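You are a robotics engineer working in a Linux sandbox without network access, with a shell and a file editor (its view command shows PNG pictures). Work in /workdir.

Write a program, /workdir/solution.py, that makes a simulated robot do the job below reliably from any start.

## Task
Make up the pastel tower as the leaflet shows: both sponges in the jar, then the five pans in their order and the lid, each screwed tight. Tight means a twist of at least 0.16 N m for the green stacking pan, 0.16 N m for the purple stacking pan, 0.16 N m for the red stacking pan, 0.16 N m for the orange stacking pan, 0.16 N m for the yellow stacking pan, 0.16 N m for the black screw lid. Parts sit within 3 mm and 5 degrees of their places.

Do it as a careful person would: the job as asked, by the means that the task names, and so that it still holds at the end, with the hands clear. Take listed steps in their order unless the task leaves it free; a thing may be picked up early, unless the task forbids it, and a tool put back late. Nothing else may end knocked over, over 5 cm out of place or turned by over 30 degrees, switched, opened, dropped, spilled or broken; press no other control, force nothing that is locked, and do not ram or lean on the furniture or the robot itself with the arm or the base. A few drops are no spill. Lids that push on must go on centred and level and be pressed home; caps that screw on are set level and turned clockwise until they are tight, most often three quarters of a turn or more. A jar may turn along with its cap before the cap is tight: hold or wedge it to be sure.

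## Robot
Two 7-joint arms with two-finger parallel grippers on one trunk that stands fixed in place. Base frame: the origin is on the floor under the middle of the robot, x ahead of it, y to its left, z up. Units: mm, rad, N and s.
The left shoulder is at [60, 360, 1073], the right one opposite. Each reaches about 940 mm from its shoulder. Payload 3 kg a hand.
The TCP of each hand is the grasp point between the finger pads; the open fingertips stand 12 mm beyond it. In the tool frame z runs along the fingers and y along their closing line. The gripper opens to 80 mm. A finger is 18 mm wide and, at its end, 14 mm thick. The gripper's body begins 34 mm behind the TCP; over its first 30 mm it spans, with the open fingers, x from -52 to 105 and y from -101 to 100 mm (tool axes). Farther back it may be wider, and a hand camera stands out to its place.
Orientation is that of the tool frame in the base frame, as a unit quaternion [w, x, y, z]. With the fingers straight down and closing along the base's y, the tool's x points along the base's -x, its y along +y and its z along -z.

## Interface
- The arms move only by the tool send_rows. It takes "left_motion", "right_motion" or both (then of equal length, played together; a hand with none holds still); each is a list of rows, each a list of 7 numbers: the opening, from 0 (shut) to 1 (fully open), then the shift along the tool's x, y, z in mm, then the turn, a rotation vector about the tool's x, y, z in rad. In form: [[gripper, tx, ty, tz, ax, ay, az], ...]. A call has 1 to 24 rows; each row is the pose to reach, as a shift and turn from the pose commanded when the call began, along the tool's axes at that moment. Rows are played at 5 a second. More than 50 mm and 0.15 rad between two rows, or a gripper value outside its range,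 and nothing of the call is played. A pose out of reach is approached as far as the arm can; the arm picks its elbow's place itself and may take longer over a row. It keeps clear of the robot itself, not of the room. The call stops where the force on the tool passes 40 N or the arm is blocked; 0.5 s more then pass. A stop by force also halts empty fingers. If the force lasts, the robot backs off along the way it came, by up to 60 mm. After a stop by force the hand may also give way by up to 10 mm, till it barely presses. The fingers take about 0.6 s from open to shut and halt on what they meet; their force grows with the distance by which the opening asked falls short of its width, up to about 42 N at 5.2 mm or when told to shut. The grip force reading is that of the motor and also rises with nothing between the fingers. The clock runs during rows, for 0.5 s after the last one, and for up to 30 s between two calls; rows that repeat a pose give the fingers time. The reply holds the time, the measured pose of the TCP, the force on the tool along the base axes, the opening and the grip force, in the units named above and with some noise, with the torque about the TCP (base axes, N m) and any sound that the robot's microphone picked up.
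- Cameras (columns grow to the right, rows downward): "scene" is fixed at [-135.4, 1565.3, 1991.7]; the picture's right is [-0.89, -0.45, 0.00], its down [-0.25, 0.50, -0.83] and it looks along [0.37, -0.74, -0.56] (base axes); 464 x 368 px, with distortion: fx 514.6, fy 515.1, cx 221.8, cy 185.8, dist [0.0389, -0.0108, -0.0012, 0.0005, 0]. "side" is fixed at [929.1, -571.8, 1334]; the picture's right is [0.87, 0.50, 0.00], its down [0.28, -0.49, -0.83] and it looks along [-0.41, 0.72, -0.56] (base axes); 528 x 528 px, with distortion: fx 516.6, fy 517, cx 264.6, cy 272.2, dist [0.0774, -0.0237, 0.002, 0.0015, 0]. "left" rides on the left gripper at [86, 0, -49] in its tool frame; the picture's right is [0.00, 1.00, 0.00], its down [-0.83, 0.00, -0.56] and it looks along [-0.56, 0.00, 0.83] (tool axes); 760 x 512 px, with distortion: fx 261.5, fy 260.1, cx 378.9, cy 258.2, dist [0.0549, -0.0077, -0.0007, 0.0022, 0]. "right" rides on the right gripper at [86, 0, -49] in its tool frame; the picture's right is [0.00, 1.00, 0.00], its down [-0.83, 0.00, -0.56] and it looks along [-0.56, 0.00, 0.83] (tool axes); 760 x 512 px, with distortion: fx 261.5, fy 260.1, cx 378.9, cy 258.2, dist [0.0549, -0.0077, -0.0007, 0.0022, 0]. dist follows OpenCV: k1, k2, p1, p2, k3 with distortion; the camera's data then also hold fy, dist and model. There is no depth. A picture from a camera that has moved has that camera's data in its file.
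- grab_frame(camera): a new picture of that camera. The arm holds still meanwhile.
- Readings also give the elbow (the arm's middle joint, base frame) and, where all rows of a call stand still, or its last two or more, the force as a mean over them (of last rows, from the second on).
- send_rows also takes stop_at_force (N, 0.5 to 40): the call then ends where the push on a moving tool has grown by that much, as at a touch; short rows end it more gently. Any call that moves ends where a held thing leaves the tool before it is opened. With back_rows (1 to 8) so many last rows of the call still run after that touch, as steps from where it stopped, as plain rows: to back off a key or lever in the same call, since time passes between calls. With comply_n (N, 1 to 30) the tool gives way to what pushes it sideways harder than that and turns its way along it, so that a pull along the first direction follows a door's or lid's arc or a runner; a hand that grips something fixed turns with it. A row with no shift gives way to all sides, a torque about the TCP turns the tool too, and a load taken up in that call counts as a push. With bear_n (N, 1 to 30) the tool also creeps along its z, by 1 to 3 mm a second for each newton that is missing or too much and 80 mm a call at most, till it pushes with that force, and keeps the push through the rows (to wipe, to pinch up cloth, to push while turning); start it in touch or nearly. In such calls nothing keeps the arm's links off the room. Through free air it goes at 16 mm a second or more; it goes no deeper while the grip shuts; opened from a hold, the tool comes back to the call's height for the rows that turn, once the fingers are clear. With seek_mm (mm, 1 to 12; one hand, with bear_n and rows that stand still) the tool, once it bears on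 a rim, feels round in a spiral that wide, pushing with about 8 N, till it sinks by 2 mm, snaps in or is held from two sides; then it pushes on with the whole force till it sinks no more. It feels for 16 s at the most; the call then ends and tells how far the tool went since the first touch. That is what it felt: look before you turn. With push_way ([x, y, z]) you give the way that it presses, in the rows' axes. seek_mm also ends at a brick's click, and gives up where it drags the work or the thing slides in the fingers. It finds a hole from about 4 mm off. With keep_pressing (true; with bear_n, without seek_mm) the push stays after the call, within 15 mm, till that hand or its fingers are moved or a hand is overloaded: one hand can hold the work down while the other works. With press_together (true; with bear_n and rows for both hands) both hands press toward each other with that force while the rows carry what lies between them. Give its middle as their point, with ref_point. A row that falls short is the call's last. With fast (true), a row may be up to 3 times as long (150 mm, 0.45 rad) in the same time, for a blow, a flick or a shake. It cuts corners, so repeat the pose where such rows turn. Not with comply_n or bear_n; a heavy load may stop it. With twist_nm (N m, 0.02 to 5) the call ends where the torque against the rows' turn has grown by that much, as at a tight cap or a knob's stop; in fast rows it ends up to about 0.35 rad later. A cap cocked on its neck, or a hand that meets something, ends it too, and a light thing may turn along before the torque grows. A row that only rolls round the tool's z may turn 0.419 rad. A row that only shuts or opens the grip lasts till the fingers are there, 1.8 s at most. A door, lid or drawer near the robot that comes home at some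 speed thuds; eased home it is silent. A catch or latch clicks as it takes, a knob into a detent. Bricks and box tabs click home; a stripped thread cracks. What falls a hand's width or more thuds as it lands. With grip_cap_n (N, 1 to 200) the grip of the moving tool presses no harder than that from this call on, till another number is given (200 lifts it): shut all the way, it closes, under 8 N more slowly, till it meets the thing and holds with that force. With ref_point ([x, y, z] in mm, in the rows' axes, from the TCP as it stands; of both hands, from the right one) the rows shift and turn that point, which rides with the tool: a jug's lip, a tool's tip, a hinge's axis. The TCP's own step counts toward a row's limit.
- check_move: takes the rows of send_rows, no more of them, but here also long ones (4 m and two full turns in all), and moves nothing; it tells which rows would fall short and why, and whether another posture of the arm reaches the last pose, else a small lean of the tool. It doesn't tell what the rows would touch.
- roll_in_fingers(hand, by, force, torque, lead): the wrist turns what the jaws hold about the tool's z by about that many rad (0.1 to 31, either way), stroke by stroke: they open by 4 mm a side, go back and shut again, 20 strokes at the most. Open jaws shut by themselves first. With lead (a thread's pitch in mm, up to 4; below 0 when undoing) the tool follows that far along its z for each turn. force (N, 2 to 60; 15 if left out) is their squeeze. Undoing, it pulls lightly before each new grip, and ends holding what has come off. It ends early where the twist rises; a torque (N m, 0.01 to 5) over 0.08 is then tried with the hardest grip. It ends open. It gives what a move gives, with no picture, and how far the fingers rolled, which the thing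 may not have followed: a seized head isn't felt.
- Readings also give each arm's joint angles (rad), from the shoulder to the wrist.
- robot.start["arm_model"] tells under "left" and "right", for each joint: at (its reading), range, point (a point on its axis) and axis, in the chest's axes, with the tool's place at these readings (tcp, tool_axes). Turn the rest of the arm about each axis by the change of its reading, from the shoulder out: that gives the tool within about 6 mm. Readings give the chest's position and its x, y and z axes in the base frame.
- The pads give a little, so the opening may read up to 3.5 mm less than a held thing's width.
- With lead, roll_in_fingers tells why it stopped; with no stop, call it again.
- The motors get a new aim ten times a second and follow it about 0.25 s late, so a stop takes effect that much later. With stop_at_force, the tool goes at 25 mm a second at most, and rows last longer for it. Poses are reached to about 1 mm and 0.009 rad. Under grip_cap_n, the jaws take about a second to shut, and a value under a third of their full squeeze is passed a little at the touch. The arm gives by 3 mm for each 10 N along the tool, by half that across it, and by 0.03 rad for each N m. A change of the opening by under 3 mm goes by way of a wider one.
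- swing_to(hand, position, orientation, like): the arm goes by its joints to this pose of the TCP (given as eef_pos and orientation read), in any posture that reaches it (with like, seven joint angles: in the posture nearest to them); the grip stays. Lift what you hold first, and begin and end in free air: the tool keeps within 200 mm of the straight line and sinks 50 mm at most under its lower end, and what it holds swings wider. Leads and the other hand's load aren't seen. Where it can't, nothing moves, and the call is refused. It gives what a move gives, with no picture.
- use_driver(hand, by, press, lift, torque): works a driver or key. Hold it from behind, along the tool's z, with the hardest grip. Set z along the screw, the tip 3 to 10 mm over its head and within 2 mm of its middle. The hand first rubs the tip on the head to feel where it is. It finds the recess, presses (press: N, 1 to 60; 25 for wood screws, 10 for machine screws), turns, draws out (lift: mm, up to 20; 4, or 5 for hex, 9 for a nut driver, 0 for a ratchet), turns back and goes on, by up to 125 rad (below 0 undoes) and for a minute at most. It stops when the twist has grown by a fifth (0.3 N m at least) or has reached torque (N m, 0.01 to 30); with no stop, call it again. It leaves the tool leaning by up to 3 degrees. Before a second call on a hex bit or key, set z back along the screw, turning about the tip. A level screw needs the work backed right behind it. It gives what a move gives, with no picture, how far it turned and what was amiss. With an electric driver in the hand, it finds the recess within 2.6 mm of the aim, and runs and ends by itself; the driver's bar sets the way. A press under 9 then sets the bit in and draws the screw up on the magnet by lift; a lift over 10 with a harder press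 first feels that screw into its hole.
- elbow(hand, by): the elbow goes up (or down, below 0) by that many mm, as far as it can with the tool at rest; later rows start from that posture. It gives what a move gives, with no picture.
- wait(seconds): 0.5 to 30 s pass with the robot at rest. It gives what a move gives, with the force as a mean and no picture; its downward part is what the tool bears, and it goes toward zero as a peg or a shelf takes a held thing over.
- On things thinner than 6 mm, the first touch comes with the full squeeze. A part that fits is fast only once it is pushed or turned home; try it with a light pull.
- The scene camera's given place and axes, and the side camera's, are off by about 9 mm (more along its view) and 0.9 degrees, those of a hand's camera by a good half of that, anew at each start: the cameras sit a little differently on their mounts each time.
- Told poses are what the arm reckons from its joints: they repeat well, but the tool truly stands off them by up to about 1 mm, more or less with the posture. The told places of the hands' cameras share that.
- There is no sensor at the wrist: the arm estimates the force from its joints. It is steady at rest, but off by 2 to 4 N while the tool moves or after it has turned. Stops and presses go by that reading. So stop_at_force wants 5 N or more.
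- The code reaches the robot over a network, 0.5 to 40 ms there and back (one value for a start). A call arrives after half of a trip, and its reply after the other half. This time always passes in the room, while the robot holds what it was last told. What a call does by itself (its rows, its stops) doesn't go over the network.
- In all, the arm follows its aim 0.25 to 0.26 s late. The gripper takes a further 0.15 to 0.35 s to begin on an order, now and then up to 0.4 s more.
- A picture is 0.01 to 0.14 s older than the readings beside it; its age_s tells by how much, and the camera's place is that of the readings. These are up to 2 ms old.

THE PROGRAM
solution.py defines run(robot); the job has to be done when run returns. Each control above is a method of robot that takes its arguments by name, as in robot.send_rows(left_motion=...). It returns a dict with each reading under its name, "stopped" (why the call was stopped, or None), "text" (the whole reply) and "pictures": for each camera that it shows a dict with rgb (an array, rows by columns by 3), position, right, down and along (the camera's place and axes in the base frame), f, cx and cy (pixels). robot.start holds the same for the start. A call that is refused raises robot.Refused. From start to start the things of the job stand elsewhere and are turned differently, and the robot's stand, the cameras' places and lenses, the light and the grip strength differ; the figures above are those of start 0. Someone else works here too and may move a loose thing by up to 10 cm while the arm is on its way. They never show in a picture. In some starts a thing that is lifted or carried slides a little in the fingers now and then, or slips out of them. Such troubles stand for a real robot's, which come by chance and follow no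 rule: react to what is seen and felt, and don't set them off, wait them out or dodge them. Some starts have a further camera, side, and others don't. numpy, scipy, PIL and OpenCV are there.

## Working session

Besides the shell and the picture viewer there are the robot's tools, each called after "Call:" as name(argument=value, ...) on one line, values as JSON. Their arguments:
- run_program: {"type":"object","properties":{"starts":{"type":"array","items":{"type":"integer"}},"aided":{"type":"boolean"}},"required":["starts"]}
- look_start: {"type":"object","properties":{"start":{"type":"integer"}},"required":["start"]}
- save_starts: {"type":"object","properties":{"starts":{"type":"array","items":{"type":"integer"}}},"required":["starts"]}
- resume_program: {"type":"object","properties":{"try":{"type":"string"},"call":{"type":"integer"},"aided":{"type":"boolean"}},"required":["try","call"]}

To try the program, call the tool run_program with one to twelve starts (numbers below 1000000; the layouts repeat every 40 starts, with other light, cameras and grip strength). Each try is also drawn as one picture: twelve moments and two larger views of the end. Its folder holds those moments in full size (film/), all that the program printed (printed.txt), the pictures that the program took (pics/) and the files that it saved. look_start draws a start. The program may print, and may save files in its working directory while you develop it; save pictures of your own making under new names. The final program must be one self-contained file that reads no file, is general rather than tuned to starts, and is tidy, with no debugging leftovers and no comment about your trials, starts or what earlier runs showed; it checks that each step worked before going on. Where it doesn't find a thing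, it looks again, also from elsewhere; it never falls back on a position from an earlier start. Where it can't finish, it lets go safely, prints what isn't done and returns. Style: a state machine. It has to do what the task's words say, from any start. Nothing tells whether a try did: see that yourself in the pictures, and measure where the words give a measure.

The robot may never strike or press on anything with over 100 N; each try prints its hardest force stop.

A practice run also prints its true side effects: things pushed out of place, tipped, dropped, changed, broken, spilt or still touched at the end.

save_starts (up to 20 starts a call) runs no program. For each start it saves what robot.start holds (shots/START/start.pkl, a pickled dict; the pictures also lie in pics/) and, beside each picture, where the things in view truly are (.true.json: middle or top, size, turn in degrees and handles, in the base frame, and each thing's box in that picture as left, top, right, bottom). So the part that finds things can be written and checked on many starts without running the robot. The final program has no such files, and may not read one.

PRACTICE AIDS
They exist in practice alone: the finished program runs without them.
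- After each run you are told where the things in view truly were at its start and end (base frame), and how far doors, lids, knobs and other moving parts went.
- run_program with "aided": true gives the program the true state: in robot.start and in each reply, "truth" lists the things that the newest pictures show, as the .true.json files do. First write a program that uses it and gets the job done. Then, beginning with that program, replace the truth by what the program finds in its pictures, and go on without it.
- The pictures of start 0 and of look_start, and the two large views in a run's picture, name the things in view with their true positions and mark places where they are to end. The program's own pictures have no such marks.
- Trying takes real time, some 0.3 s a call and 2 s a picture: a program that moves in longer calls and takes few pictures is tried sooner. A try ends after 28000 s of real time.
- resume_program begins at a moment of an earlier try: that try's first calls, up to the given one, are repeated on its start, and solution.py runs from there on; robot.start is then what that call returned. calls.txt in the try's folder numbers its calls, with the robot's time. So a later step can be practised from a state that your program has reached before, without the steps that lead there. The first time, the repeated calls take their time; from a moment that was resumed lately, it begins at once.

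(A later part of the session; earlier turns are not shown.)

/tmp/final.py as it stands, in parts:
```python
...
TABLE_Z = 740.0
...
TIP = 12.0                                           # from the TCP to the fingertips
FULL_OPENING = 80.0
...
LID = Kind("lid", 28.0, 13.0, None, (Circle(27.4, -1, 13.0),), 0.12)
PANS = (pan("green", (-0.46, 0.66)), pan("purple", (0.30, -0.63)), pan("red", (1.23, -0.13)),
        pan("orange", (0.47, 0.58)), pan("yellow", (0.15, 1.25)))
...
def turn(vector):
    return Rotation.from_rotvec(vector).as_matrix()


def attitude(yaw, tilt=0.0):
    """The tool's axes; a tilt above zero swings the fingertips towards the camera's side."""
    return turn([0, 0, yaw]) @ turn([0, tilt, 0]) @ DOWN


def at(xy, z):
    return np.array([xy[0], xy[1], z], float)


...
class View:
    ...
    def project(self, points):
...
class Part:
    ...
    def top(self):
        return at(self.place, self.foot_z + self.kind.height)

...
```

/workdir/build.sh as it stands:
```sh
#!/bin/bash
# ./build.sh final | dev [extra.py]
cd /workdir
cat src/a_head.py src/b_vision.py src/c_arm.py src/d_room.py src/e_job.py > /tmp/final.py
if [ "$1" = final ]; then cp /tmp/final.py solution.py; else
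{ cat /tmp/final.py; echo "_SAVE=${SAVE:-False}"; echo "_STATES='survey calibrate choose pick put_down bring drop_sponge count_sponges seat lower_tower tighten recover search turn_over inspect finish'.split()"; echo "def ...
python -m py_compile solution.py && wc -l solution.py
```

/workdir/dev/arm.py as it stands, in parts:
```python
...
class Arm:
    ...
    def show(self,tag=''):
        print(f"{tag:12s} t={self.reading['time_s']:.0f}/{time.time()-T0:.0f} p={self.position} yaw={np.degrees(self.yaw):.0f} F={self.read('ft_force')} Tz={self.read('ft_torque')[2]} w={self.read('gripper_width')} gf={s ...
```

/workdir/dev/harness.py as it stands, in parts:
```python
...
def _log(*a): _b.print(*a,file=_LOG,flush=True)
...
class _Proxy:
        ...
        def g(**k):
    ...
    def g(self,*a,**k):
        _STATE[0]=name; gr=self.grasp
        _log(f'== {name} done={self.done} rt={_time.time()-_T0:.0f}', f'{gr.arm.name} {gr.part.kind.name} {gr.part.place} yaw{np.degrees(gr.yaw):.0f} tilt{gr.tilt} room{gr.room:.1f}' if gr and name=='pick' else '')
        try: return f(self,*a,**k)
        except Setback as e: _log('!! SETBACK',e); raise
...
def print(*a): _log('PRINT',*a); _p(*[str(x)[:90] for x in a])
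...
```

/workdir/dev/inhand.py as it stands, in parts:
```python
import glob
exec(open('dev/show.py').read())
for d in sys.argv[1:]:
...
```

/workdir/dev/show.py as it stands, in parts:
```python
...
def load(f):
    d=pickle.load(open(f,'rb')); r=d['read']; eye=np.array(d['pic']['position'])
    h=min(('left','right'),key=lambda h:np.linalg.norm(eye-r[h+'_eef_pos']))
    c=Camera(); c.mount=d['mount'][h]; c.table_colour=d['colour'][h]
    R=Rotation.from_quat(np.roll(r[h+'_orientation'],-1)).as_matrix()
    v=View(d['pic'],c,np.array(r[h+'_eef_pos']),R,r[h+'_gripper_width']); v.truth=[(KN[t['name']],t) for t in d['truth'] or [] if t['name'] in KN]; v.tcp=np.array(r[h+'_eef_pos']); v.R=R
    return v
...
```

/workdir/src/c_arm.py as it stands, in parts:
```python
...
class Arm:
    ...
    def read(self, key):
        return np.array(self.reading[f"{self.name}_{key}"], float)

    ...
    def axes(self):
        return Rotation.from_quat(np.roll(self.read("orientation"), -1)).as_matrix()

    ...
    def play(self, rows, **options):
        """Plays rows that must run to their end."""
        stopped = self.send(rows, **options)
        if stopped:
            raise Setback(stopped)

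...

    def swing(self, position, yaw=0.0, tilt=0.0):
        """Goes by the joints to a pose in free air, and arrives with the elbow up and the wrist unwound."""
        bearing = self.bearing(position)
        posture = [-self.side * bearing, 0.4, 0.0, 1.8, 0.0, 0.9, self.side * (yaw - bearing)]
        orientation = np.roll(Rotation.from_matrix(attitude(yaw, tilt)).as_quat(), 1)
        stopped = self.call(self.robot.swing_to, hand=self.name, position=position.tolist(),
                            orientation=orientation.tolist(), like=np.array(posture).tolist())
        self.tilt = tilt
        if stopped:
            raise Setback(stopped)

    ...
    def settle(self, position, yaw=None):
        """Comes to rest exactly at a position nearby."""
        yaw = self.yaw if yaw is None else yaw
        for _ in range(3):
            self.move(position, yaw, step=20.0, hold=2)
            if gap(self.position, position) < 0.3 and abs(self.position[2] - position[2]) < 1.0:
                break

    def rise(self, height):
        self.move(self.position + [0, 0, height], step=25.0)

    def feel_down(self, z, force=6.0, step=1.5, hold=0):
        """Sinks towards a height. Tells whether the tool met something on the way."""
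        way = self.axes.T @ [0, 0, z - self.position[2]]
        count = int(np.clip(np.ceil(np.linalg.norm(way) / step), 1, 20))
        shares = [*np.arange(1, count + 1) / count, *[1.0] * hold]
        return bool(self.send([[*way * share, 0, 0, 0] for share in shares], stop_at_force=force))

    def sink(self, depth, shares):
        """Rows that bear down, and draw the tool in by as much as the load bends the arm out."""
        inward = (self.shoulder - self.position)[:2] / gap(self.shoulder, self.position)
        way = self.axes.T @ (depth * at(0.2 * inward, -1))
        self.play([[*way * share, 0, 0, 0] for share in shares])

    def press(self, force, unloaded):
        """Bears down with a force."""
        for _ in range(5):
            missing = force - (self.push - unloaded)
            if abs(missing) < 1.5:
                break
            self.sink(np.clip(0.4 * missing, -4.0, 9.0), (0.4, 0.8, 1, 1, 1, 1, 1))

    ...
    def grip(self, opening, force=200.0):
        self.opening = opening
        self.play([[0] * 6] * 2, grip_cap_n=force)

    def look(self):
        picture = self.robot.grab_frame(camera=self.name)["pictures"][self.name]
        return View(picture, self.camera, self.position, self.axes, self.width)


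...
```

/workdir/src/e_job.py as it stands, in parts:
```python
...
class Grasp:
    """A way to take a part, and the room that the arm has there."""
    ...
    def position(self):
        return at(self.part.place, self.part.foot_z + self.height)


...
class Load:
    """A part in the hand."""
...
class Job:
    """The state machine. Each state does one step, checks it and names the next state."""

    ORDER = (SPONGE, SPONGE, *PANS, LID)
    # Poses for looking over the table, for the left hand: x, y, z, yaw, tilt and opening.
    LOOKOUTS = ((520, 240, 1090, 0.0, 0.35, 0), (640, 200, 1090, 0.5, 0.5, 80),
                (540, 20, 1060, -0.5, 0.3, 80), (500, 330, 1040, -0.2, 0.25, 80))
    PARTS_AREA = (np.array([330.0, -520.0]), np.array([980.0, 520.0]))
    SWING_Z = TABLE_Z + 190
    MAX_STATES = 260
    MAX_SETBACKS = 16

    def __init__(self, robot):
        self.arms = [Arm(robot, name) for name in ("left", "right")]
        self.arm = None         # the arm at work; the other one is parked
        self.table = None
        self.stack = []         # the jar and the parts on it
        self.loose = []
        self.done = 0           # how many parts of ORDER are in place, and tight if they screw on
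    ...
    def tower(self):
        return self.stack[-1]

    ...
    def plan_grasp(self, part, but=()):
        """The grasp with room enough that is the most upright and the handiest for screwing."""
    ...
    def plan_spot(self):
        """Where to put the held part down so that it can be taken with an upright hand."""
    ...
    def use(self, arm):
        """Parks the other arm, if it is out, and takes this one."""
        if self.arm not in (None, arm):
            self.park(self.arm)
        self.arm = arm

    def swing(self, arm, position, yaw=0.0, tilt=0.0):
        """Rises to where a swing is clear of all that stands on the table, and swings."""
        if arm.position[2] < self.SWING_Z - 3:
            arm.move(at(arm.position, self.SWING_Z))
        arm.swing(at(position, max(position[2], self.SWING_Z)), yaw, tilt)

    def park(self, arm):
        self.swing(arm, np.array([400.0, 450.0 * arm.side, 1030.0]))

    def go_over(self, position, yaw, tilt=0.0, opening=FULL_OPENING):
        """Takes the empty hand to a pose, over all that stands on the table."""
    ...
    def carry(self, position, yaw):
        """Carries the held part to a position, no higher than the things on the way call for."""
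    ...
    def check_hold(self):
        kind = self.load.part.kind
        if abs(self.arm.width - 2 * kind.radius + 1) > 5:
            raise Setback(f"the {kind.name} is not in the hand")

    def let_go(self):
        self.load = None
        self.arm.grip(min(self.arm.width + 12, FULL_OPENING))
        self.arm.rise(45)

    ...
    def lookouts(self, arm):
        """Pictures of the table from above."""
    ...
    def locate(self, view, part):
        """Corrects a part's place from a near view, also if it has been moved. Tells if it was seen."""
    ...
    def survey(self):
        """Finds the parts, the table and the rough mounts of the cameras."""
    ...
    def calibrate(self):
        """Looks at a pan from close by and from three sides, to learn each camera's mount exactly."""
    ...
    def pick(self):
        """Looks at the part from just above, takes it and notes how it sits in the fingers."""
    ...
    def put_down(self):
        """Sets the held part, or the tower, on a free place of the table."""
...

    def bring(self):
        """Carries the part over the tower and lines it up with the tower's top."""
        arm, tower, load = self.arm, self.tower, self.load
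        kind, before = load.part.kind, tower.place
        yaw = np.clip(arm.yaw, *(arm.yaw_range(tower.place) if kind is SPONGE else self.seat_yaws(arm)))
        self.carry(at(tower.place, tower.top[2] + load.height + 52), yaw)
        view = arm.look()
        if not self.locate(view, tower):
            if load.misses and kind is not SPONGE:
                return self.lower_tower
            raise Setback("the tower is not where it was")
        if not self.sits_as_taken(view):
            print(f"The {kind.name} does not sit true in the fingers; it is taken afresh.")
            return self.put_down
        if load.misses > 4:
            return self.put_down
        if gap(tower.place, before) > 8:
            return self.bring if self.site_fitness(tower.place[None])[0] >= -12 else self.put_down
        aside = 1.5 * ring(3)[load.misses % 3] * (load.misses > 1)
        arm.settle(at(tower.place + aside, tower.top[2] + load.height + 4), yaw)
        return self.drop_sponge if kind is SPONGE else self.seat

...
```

View /workdir/v/a.png

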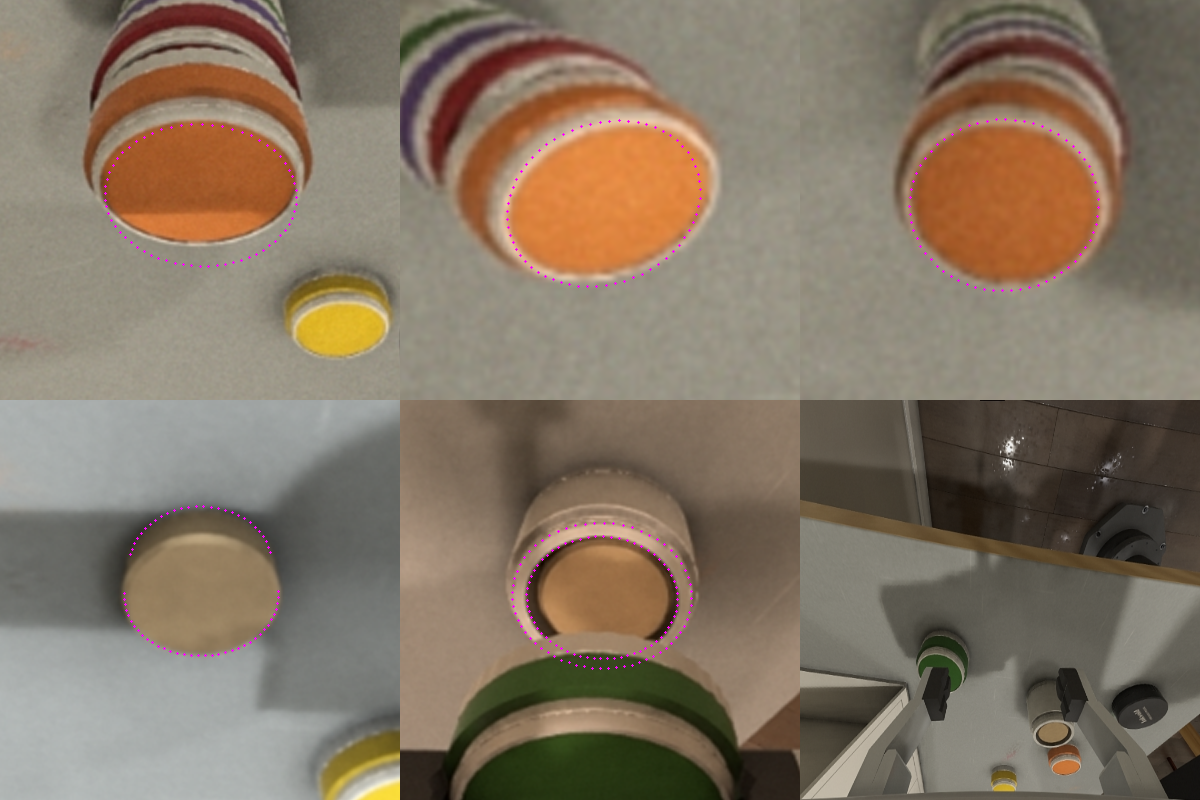

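```bash
cd /workdir; ls runs/014_start11/*.pkl | tail -8; python - <<'E'
import pickle,glob,cv2,numpy as np
ims=[]
for n in ('mid_7','drive_7','after_7'):
    d=pickle.load(open(f'runs/014_start11/{n}.pkl','rb')); print(d.keys(), [(t['centre'],t['tilt']) for t in d['truth'] if 'lid' in t['name']])
    ims.append(d['pic']['rgb'])
cv2.imwrite('v/a.png',np.hstack(ims)[...,::-1])
E
```

```text
runs/014_start11/over_0.pkl
runs/014_start11/over_1.pkl
runs/014_start11/over_2.pkl
runs/014_start11/over_3.pkl
runs/014_start11/over_4.pkl
runs/014_start11/over_5.pkl
runs/014_start11/over_6.pkl
runs/014_start11/over_7.pkl
dict_keys(['pic', 'truth', 'read']) [([822.0, -157.0, 747.0], 180)]
dict_keys(['pic', 'truth', 'read']) [([829.0, -157.0, 746.0], 180)]
dict_keys(['pic', 'truth', 'read']) [([824.0, -157.0, 747.0], 180)]
```

View /workdir/v/a.png

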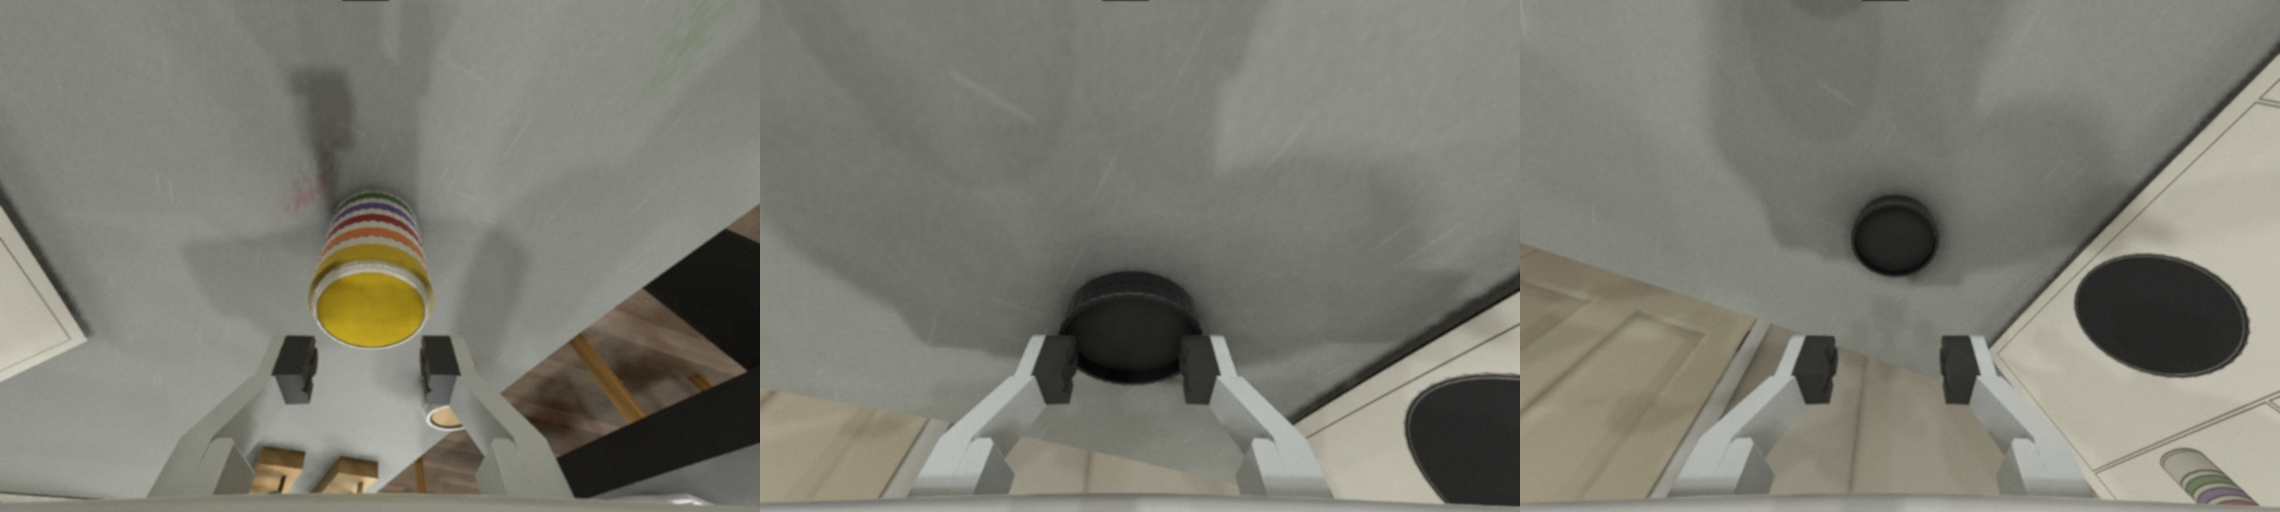

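```bash
cd /workdir && python - <<'E'
s=open('src/c_arm.py').read()
def rep(a,b):
    global s
    assert s.count(a)==1,(s.count(a),a)
    s=s.replace(a,b)
rep('''    def swing(self, position, yaw=0.0, tilt=0.0):''','''    def swing(self, position, yaw=0.0, tilt=0.0, roll=0.0):''')
rep('''        orientation = np.roll(Rotation.from_matrix(attitude(yaw, tilt)).as_quat(), 1)
''','''        orientation = np.roll(Rotation.from_matrix(attitude(yaw, tilt) @ turn([0, 0, roll])).as_quat(), 1)
''')
rep('''    def feel_down(self''','''    def advance(self, distance, **options):
        """Moves along the fingers."""
        self.play([[0, 0, z, 0, 0, 0] for z in np.linspace(0, distance, 9)[1:]] + [[0, 0, distance, 0, 0, 0]],
                  **options)

    def feel_down(self''')
open('src/c_arm.py','w').write(s)
s=open('src/e_job.py').read()
rep('''    def bring(self):''','''    def turn_over(self):
        """Passes a part that is upside down to the other hand, which takes it by its other face."""
        giver, part = self.arm, self.load.part
        taker = self.arms[giver is self.arms[0]]
        height = Grasp(taker, part, 0.0, 0.0).height
        apart = np.array([0.0, 70.0 * giver.side, 0.0])
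        self.swing(giver, self.MEETING + apart, giver.side * np.pi / 2, np.pi / 2)
        self.check_hold()
        taker.grip(FULL_OPENING)
        taker.swing(self.MEETING - apart, taker.side * np.pi / 2, np.pi / 2, taker.side * np.pi / 2)
        try:
            giver.advance(70.0)
            meeting = giver.position + giver.axes[:, 2] * (self.load.height + height - part.kind.height)
            way = taker.axes.T @ (meeting - taker.position)
            taker.play([[*way[:2], way[2] * min(share, 1), 0, 0, 0] for share in np.arange(14) / 11],
                       stop_at_force=12.0)
            taker.grip(0.0, 15.0)
            if abs(taker.width - 2 * part.kind.radius) < 5:
                giver.grip(FULL_OPENING)
                taker.grip(0.0)
                self.arm, self.load = taker, Load(part, height)
        finally:
            idle = giver if self.arm is taker else taker
            idle.grip(FULL_OPENING)
            idle.advance(-100.0)
            self.park(idle)
            self.swing(self.arm, self.MEETING + [0, 100 * self.arm.side, 0])
        return self.put_down

    def bring(self):''')
rep('''    SWING_Z = TABLE_Z + 190
''','''    SWING_Z = TABLE_Z + 190
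    MEETING = np.array([520.0, 0.0, TABLE_Z + 240])
''')
open('src/e_job.py','w').write(s)
E
cat > dev/x_odd.py <<'E'
def _pre(job):
    def take(kind,tilt=None):
        part=next(p for p in job.loose if p.kind is kind)
        for _ in range(3):
            job.grasp=job.plan_grasp(part); job.pick()
            if job.load: break
        return part
    def script():
        job.survey(); job.calibrate()
        # fingertip geometry
        part=next(p for p in job.loose if p.kind is PANS[1]); g=job.plan_grasp(part); job.use(g.arm); arm=job.arm
        job.go_over(part.top+[0,0,56],g.yaw); job.locate(arm.look(),part)
        for op in (0,20,28,34,40,44,48):
            arm.opening=op; arm.settle(part.top+[0,0,TIP+6]); u=arm.push; arm.feel_down(part.top[2]+TIP-8); z0=arm.position[2]; arm.press(25,u)
            _log('TIPTEST',op,round(z0-TIP-part.top[2],2),round(arm.position[2]-TIP-part.top[2],2),arm.width,arm.read('grasp_force'))
            arm.sink(-12,(.5,1)); arm.rise(8)
        arm.rise(40)
        for kind in (PANS[1],LID):
            take(kind); _log('== TURN'); job.turn_over(); job.put_down()
        # on edge
        part=take(PANS[2]); arm=job.arm
        spot=job.plan_spot(); job.swing(arm,at(spot,930),arm.side*0.0+np.pi*(1 if arm.side<0 else -1),0.0) if False else None
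        job.swing(arm,at([480,-40*0+arm.side*60],930),arm.side*np.pi/2,np.pi/2)
        arm.feel_down(TABLE_Z+60,force=8,step=10); job.load=None; arm.grip(80); arm.advance(-40); arm.rise(120); job.park(arm)
        job.loose.remove(part)
        for kind,off in ((PANS[3],[0,37]),(PANS[4],[-11,-4])):
            part=take(kind); arm=job.arm
            job.carry(at(job.tower.place+off,job.tower.top[2]+job.load.height+8),arm.yaw); job.let_go(); job.loose.remove(part)
        _STATE[0]='odd'
        for arm in job.arms: job.lookouts(arm)
    job.run=script
E
SAVE=True ./build.sh dev dev/x_odd.py
```

```text
1299 solution.py
```

Call:
run_program(starts=[0,16,18], aided=true)

```text
start 0: the program ran to its end; ended at 319 s after 178 calls; force stops 0; side effects: tower orange is still touched; picture: runs/021_start0/film.png
truly, at the start (base frame, mm): sponge jar middle [683.0, -200.0, 757.0], turned -109.0 degrees; round tinting sponge middle [517.0, 8.0, 747.0], turned 89.0 degrees; round tinting sponge middle [772.0, 138.0, 747.0], turned 65.0 degrees; green stacking pan middle [797.0, -71.0, 750.0], turned -74.0 degrees; purple stacking pan middle [647.0, 72.0, 750.0], turned -175.0 degrees; red stacking pan middle [580.0, -143.0, 750.0], turned -175.0 degrees; orange stacking pan middle [668.0, 272.0, 750.0], turned 48.0 degrees; yellow stacking pan middle [571.0, 201.0, 750.0], turned 46.0 degrees; black screw lid middle [709.0, -69.0, 746.0], turned 31.0 degrees; small petal middle [542.0, 450.0, 772.0], turned 0.0 degrees; crepe leaf middle [664.0, 465.0, 770.0], turned 0.0 degrees; small petal middle [542.0, 500.0, 772.0], turned 0.0 degrees; crepe leaf middle [664.0, 535.0, 770.0], turned 0.0 degrees; petal drying bar middle [638.0,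 500.0, 750.0], turned -90.0 degrees; small petal middle [542.0, 550.0, 772.0], turned 0.0 degrees; petal drying bar middle [528.0, 550.0, 750.0], turned -90.0 degrees
truly, at the end (base frame, mm): sponge jar middle [683.0, -200.0, 757.0], turned -109.0 degrees; round tinting sponge middle [517.0, 8.0, 747.0], turned 89.0 degrees; round tinting sponge middle [772.0, 138.0, 747.0], turned 65.0 degrees; green stacking pan middle [797.0, -71.0, 750.0], turned -74.0 degrees; purple stacking pan middle [601.0, -49.0, 750.0], turned 88.0 degrees; red stacking pan middle [481.0, -77.0, 750.0], turned -2.0 degrees; orange stacking pan middle [679.0, -153.0, 792.0], turned 48.0 degrees; yellow stacking pan middle [571.0, 201.0, 750.0], turned 46.0 degrees; black screw lid middle [556.0, 100.0, 747.0], turned 174.0 degrees; leaflet middle [963.0, 77.0, 873.0], turned -87.0 degrees
CRASH see log
calls 178 real 434

start 16: the program ran to its end; ended at 303 s after 173 calls; force stops 0; side effects: none; picture: runs/021_start16/film.png
truly, at the start (base frame, mm): sponge jar middle [483.0, -123.0, 757.0], turned -115.0 degrees; round tinting sponge middle [468.0, -15.0, 747.0], turned -169.0 degrees; round tinting sponge middle [576.0, -304.0, 747.0], turned -91.0 degrees; green stacking pan middle [591.0, -148.0, 750.0], turned -53.0 degrees; purple stacking pan middle [686.0, -43.0, 750.0], turned 103.0 degrees; red stacking pan middle [580.0, -10.0, 750.0], turned 92.0 degrees; orange stacking pan middle [723.0, 197.0, 750.0], turned -31.0 degrees; yellow stacking pan middle [636.0, 137.0, 750.0], turned 87.0 degrees; black screw lid middle [751.0, -181.0, 746.0], turned -155.0 degrees; crepe leaf middle [614.0, 365.0, 770.0], turned 0.0 degrees;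 small petal middle [492.0, 350.0, 772.0], turned 0.0 degrees; crepe leaf middle [614.0, 435.0, 770.0], turned 0.0 degrees; petal drying bar middle [588.0, 400.0, 750.0], turned -90.0 degrees; small petal middle [492.0, 400.0, 772.0], turned 0.0 degrees; small petal middle [492.0, 450.0, 772.0], turned 0.0 degrees; leaflet middle [921.0, 46.0, 873.0], turned -90.0 degrees
truly, at the end (base frame, mm): sponge jar middle [483.0, -123.0, 757.0], turned -115.0 degrees; round tinting sponge middle [468.0, -15.0, 747.0], turned -169.0 degrees; round tinting sponge middle [576.0, -304.0, 747.0], turned -91.0 degrees; green stacking pan middle [591.0, -148.0, 750.0], turned -53.0 degrees; purple stacking pan middle [526.0, 100.0, 750.0], turned 99.0 degrees; red stacking pan middle [551.0, -98.0, 750.0], turned -51.0 degrees; orange stacking pan middle [723.0, 197.0, 750.0], turned -31.0 degrees; yellow stacking pan middle [636.0, 137.0, 750.0], turned 87.0 degrees; black screw lid middle [494.0, 191.0, 747.0], turned -64.0 degrees; small petal middle [492.0, 450.0, 772.0], turned 0.0 degrees; small petal middle [492.0, 500.0, 772.0], turned 0.0 degrees; small petal middle [492.0, 400.0, 772.0], turned 0.0 degrees; small petal middle [492.0, 550.0, 772.0], turned 0.0 degrees; small petal middle [492.0, 350.0, 772.0], turned 0.0 degrees; petal drying bar middle [478.0, 450.0, 750.0], turned -90.0 degrees; crepe leaf middle [614.0, 435.0, 770.0], turned 0.0 degrees
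CRASH see log
calls 173 real 422

start 18: the program ran to its end; ended at 401 s after 226 calls; force stops 0; side effects: none; picture: runs/021_start18/film.png
truly, at the start (base frame, mm): sponge jar middle [675.0, -109.0, 757.0], turned -136.0 degrees; round tinting sponge middle [584.0, -189.0, 747.0], turned 39.0 degrees; round tinting sponge middle [467.0, 48.0, 747.0], turned 176.0 degrees; green stacking pan middle [675.0, -253.0, 750.0], turned 99.0 degrees; purple stacking pan middle [712.0, -6.0, 750.0], turned -84.0 degrees; red stacking pan middle [424.0, -46.0, 750.0], turned 12.0 degrees; orange stacking pan middle [529.0, -100.0, 750.0], turned 25.0 degrees; yellow stacking pan middle [543.0, 144.0, 750.0], turned -91.0 degrees; black screw lid middle [459.0, -293.0, 746.0], turned 21.0 degrees; crepe leaf middle [614.0, 315.0, 770.0], turned 0.0 degrees; small petal middle [492.0, 300.0, 772.0], turned 0.0 degrees; crepe leaf middle [614.0, 385.0, 770.0], turned 0.0 degrees; petal drying bar middle [588.0, 350.0, 750.0], turned -90.0 degrees; small petal middle [492.0, 350.0, 772.0], turned 0.0 degrees; small petal middle [492.0, 400.0, 772.0], turned 0.0 degrees; petal drying bar middle [478.0, 400.0, 750.0], turned -90.0 degrees
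truly, at the end (base frame, mm): sponge jar middle [674.0, -110.0, 757.0], turned -139.0 degrees; round tinting sponge middle [584.0, -189.0, 747.0], turned 39.0 degrees; round tinting sponge middle [467.0, 48.0, 747.0], turned 176.0 degrees; green stacking pan middle [675.0, -253.0, 750.0], turned 99.0 degrees; purple stacking pan middle [571.0, 41.0, 750.0], turned -82.0 degrees; red stacking pan middle [479.0, -74.0, 750.0], turned -179.0 degrees; orange stacking pan middle [678.0, -10.0, 750.0], turned -20.0 degrees; yellow stacking pan middle [643.0, -127.0, 767.0], turned -86.0 degrees; black screw lid middle [646.0, 100.0, 747.0], turned 161.0 degrees; small petal middle [492.0, 450.0, 772.0], turned 0.0 degrees; small petal middle [492.0, 400.0, 772.0], turned 0.0 degrees; small petal middle [492.0, 500.0, 772.0], turned 0.0 degrees; small petal middle [492.0, 350.0, 772.0], turned 0.0 degrees; petal drying bar middle [478.0, 400.0, 750.0], turned -90.0 degrees; small petal middle [492.0, 300.0, 772.0], turned 0.0 degrees; crepe leaf middle [614.0, 385.0, 770.0], turned 0.0 degrees
calls 226 real 517
```

```bash
cd /workdir; grep -h TIPTEST runs/021_*/log.txt | paste - - - - - - - ; sed -n '/== TURN/,/== pick/p' runs/021_start0/log.txt | head -34 | cut -c1-170; for s in 0 16; do echo; grep -v "^ *File\|^    [a-z~^]" runs/021_start$s/log.txt | tail -9 | cut -c1-240; done; grep "look" runs/021_start18/log.txt | tail -8 | cut -c1-200; python - <<'E'
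import pickle,glob
for s in (0,16,18):
    f=sorted(glob.glob(f'/workdir/runs/021_start{s}/0*.pkl'))[-2]
    print(f,[(t['name'][:6],t['centre'],t['tilt']) for t in pickle.load(open(f,'rb'))['truth'] if t['tilt']])
E
```

```text
TIPTEST 0 0.0 -0.1 0.0 32.9	TIPTEST 20 0.2 0.2 20.0 0.0	TIPTEST 28 0.1 0.0 28.1 0.5	TIPTEST 34 0.0 0.0 34.0 0.5	TIPTEST 40 0.1 0.0 40.0 0.3	TIPTEST 44 0.1 -0.3 43.9 0.1	TIPTEST 48 0.0 -0.8 48.3 1.3
TIPTEST 0 -0.1 -0.2 0.0 17.3	TIPTEST 20 -0.1 -0.2 20.2 0.9	TIPTEST 28 -0.2 -0.3 28.0 0.1	TIPTEST 34 -0.2 -0.3 34.2 0.3	TIPTEST 40 -0.1 -0.3 40.2 0.3	TIPTEST 44 -0.1 -0.5 44.0 0.2	TIPTEST 48 -2.1 -5.9 49.6 3.7
TIPTEST 0 0.2 0.0 0.0 32.4	TIPTEST 20 0.2 0.1 19.9 0.0	TIPTEST 28 0.0 -0.1 28.1 0.8	TIPTEST 34 0.4 0.2 34.4 1.3	TIPTEST 40 0.3 0.0 40.1 0.1	TIPTEST 44 0.1 -0.3 44.1 0.2	TIPTEST 48 -0.4 -5.8 49.6 5.9
== TURN
== turn_over done=0 rt=265 
  105 l t166.5 n4 [646.   71.4 929.9] y2 F[-0.8 -0.7 -1.1] Tz-0.16 w53.8 g42.1 q[ 0.8  0.5 -0.4  0.4]  
  106 l t170.1 n0 [520.1  70.2 980. ] y90 F[0.4 3.1 0.2] Tz0.04 w53.8 g42.0 q[-1.   0.8  1.3  0.5]  
  107 r t171.0 n2 [ 400.1 -450.1 1030. ] y-0 F[ 2.2  0.8 -0.2] Tz0.05 w79.8 g0.1 q[-0.2 -0.6 -0.  -0.2]  
  108 r t175.5 n0 [519.9 -70.1 979.8] y154 F[ 4.7 -2.2 -0.5] Tz0.31 w79.8 g0.1 q[-1.2  1.6  1.4 -0.3]  
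  109 l t177.8 n9 [520.    0.6 979.9] y90 F[ 1.6  2.3 -2.1] Tz-0.07 w53.8 g41.9 q[-0.8  0.9  1.3  0.4]  
  110 r t181.4 n14 [520.3  -9.7 979.8] y154 F[-0.1  0.7  1.5] Tz0.05 w79.8 g0.1 q[-1.   1.6  1.4 -0.4]  
  111 r t184.1 n2 [520.3  -9.7 979.6] y154 F[-0.1  0.9  1.2] Tz-0.03 w55.7 g11.9 q[-1.   1.6  1.4 -0.4]  
  112 l t185.4 n2 [519.9   0.7 980. ] y90 F[-0.8  3.  -1.2] Tz0.21 w79.8 g0.1 q[-0.8  0.9  1.3  0.4]  
  113 r t186.8 n2 [520.3  -9.7 979.5] y154 F[-0.4  0.6  1. ] Tz-0.1 w55.2 g39.5 q[-1.   1.6  1.4 -0.4]  
  114 l t187.7 n2 [519.9   0.7 980. ] y90 F[-0.6  2.5 -1.1] Tz0.21 w79.8 g0.1 q[-0.8  0.9  1.3  0.4]  
  115 l t190.0 n9 [519.9  99.5 979.9] y90 F[-0.5  2.7 -1.5] Tz0.33 w79.8 g0.1 q[-1.1  0.8  1.3  0.5]  
  116 l t193.2 n0 [ 399.6  450.1 1030.3] y0 F[-0.7 -1.2 -1. ] Tz-0.16 w79.8 g0.1 q[-0.3 -0.6 -0.  -0.3]  
  117 r t197.6 n0 [519.8 -99.9 979.6] y-0 F[-1.2  1.7  0. ] Tz0.18 w55.2 g40.0 q[0.4 0.1 0.1 0.5]  
== put_down done=0 rt=304 
  118 r t201.5 n17 [600.1 -49.7 780. ] y-0 F[-2.5  1.6  1.2] Tz0.12 w55.2 g39.8 q[ 0.5  0.7 -0.   0.5]  
  119 look pur [600.0, -50.0, 775.0] y88 t180
  120 r t206.1 n19 [600.9 -49.2 754.7] y-0 F[-0.3  0.   0.6] Tz-0.02 w55.2 g39.6 q[ 0.5  0.7 -0.   0.5] stopped in row 19 (right hand): touch 
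  121 r t207.2 n2 [600.4 -49.5 754.7] y-0 F[0.3 0.5 0.1] Tz-0.08 w67.2 g0.1 q[ 0.5  0.7 -0.   0.5]  
  122 r t208.2 n2 [600.1 -49.8 799.8] y-0 F[ 0.6 -0.1 -1.9] Tz-0.21 w67.2 g0.0 q[ 0.5  0.6 -0.   0.5]  
== pick done=0 rt=318 right lid [708.1 -69.3] yaw116 tilt0.0 room14.1
== TURN
== turn_over done=0 rt=332 
  133 r t223.5 n4 [708.2 -69.5 930.1] y116 F[-0.2 -0.7 -0.7] Tz0.06 w54.5 g42.3 q[ 0.4  0.6  0.  -1.6]  
  134 r t229.2 n0 [520.2 -70.4 980.5] y-90 F[ 3.4 -0.7  3.7] Tz-0.06 w54.5 g41.6 q[-1.   0.8  1.3  0.5]  
  135 l t230.1 n2 [ 399.8  449.7 1029.9] y0 F[-0.3  0.7  0.9] Tz-0.02 w79.8 g0.0 q[-0.3 -0.6 -0.  -0.3]  
  136 l t235.3 n0 [519.5  69.6 979.5] y90 F[-1.   1.9 -1.1] Tz0.31 w79.8 g0.0 q[-1.2  1.6  1.4 -0.3]  
  137 r t237.6 n9 [519.8  -0.6 980.1] y-90 F[ 3.8 -2.7  4.1] Tz0.1 w54.5 g41.5 q[-0.8  0.9  1.3  0.4]  
  138 l t240.9 n14 [519.9  16.5 981.1] y90 F[-0.5  0.9 -1.5] Tz0.01 w79.8 g0.2 q[-1.   1.6  1.4 -0.3]  
  139 l t244.0 n2 [519.9  16.6 980. ] y90 F[-0.8  1.4 -1.2] Tz-0.03 w54.5 g12.7 q[-1.   1.6  1.4 -0.3]  
  140 r t245.3 n2 [519.8  -0.6 980.2] y-90 F[ 4.9 -3.2  5.2] Tz0.16 w79.6 g0.2 q[-0.8  0.9  1.3  0.4]  
  141 l t246.2 n2 [519.9  16.6 980.2] y76 F[-0.1  0.1 -1.7] Tz0.0 w54.1 g39.8 q[-1.   1.6  1.4 -0.3]  
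  142 r t247.2 n2 [519.8  -0.6 980.2] y-90 F[ 4.8 -2.9  4.7] Tz0.17 w79.6 g0.0 q[-0.8  0.9  1.3  0.4]  

                *Rotation.from_matrix(start_axes.T @ axes).as_rotvec()]
                ^^^^^^^^^^^^^^^^^^^^^^^^^^^^^^^^^^^^^^^^^^^^^^^^^^^^^^^
               for position, axes in piece])
               ^^^^^^^^^^^^^^^^^^^^^^^^^^^^^
           ~~~~~~~~~^^^^^^^^^^^^^^^^^^^^^^^^^^^^^^^^^^^^^^^^^^^^^^^^^^^^^^^^^^^^^^^^^^^^
<run_path>.Setback: the left hand fell short of its pose

PRINT CRASH see log
PRINT calls 178 real 434

     fit red pan 579.29 -9.74 759.7 swell -0.31 sup 1.00
  172 r t300.6 n4 [579.6  -9.3 929.9] y109 F[0.8 0.1 0.6] Tz-0.23 w55.2 g24.0 q[ 0.5  0.4  0.1 -1.3]  
  173 r t302.9 n0 [495.3 -91.6 886.9] y60 F[1.6 1.3 2.3] Tz-0.05 w0.0 g18.8 q[ 0.7  0.3 -0.1 -0.4] stopped (right hand): the held thing left the tool ['heard: thud', 'stopped (right hand): the held thing left the tool; the commanded pose is
Traceback (most recent call last):
<run_path>.Setback: stopped (right hand): the held thing left the tool; the commanded pose is now the measured one

PRINT CRASH see log
PRINT calls 173 real 422
  210 look 
  212 look 
  214 look pur [571.0, 41.0, 750.0] y-82 t180
  216 look 
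  220 look 
  222 look 
  224 look 
  226 look 
/workdir/runs/021_start0/0171_pick.pkl [('purple', [601.0, -49.0, 750.0], 180), ('red st', [481.0, -77.0, 750.0], 180), ('black ', [556.0, 100.0, 747.0], 180), ('crepe ', [664.0, 465.0, 770.0], 4), ('small ', [542.0, 450.0, 772.0], 4), ('small ', [542.0, 500.0, 772.0], 4), ('crepe ', [664.0, 535.0, 770.0], 4), ('small ', [542.0, 550.0, 772.0], 4)]
/workdir/runs/021_start16/0165_pick.pkl [('purple', [526.0, 100.0, 750.0], 180), ('black ', [494.0, 191.0, 747.0], 180), ('small ', [492.0, 450.0, 772.0], 4), ('small ', [492.0, 500.0, 772.0], 4), ('small ', [492.0, 400.0, 772.0], 4), ('small ', [492.0, 550.0, 772.0], 4), ('small ', [492.0, 350.0, 772.0], 4), ('crepe ', [614.0, 435.0, 770.0], 4)]
/workdir/runs/021_start18/0224_odd.pkl [('purple', [571.0, 41.0, 750.0], 180), ('red st', [479.0, -74.0, 750.0], 180), ('orange', [678.0, -10.0, 750.0], 180), ('yellow', [643.0, -127.0, 767.0], 50), ('black ', [646.0, 100.0, 747.0], 180), ('small ', [492.0, 450.0, 772.0], 4), ('small ', [492.0, 500.0, 772.0], 4), ('small ', [492.0, 400.0, 772.0], 4), ('small ', [492.0, 350.0, 772.0], 4), ('small ', [492.0, 300.0, 772.0], 4), ('crepe ', [614.0, 385.0, 770.0], 4)]
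```

View /workdir/runs/021_start18/film.png

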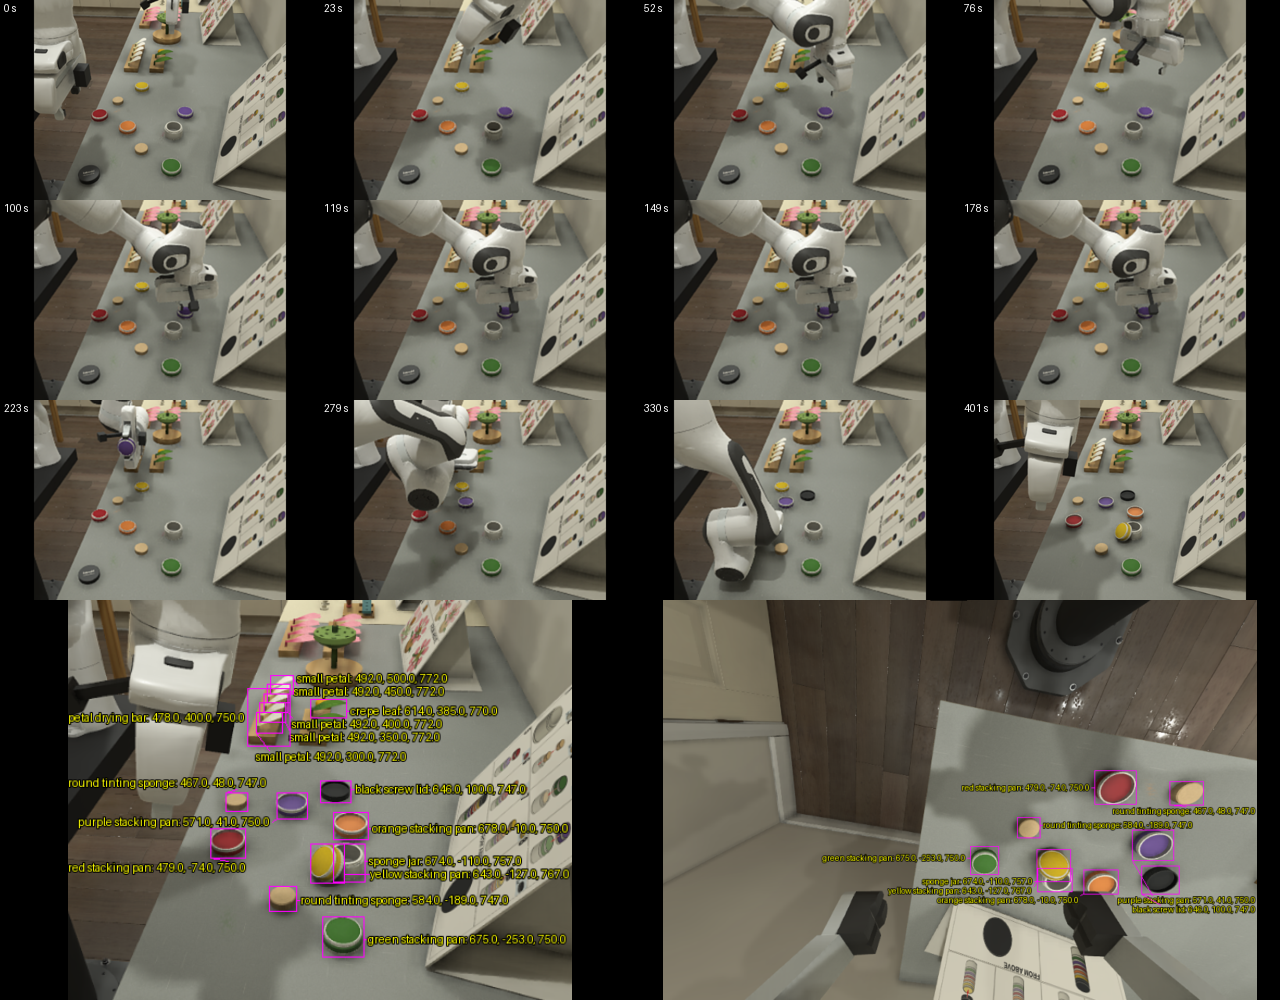

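```bash
cd /workdir && python - <<'E'
exec(open('dev/show.py').read())
import glob
ims=[]
for d in ('runs/021_start0','runs/021_start16','runs/021_start18'):
  for f in sorted(glob.glob(d+'/0*.pkl')):
    v=load(f)
    for k,t in v.truth:
        if t['tilt']>30 and k in PANS:
            c=np.array(t['centre']); dist=np.linalg.norm(c-v.eye)
            p=v.project(c); half=int(45*262/((c-v.eye)@v.axes[:,2]))
            if dist<330 and half<p[0]<760-half and half<p[1]<512-half:
                p=p.astype(int); im=cv2.resize(v.picture['rgb'][p[1]-half:p[1]+half,p[0]-half:p[0]+half],(300,300),interpolation=cv2.INTER_CUBIC)
                cv2.putText(im,f"{f[14:-4]} {dist:.0f}",(3,14),0,.45,(255,255,255)); ims.append((dist,im))
ims=[i for _,i in sorted(ims,key=lambda x:x[0])][:15]
ims+= [np.zeros_like(ims[0])]*(15-len(ims))
cv2.imwrite('v/a.png',np.vstack([np.hstack(ims[i:i+5]) for i in (0,5,10)])[...,::-1])
E
```

```text
(no output)
```

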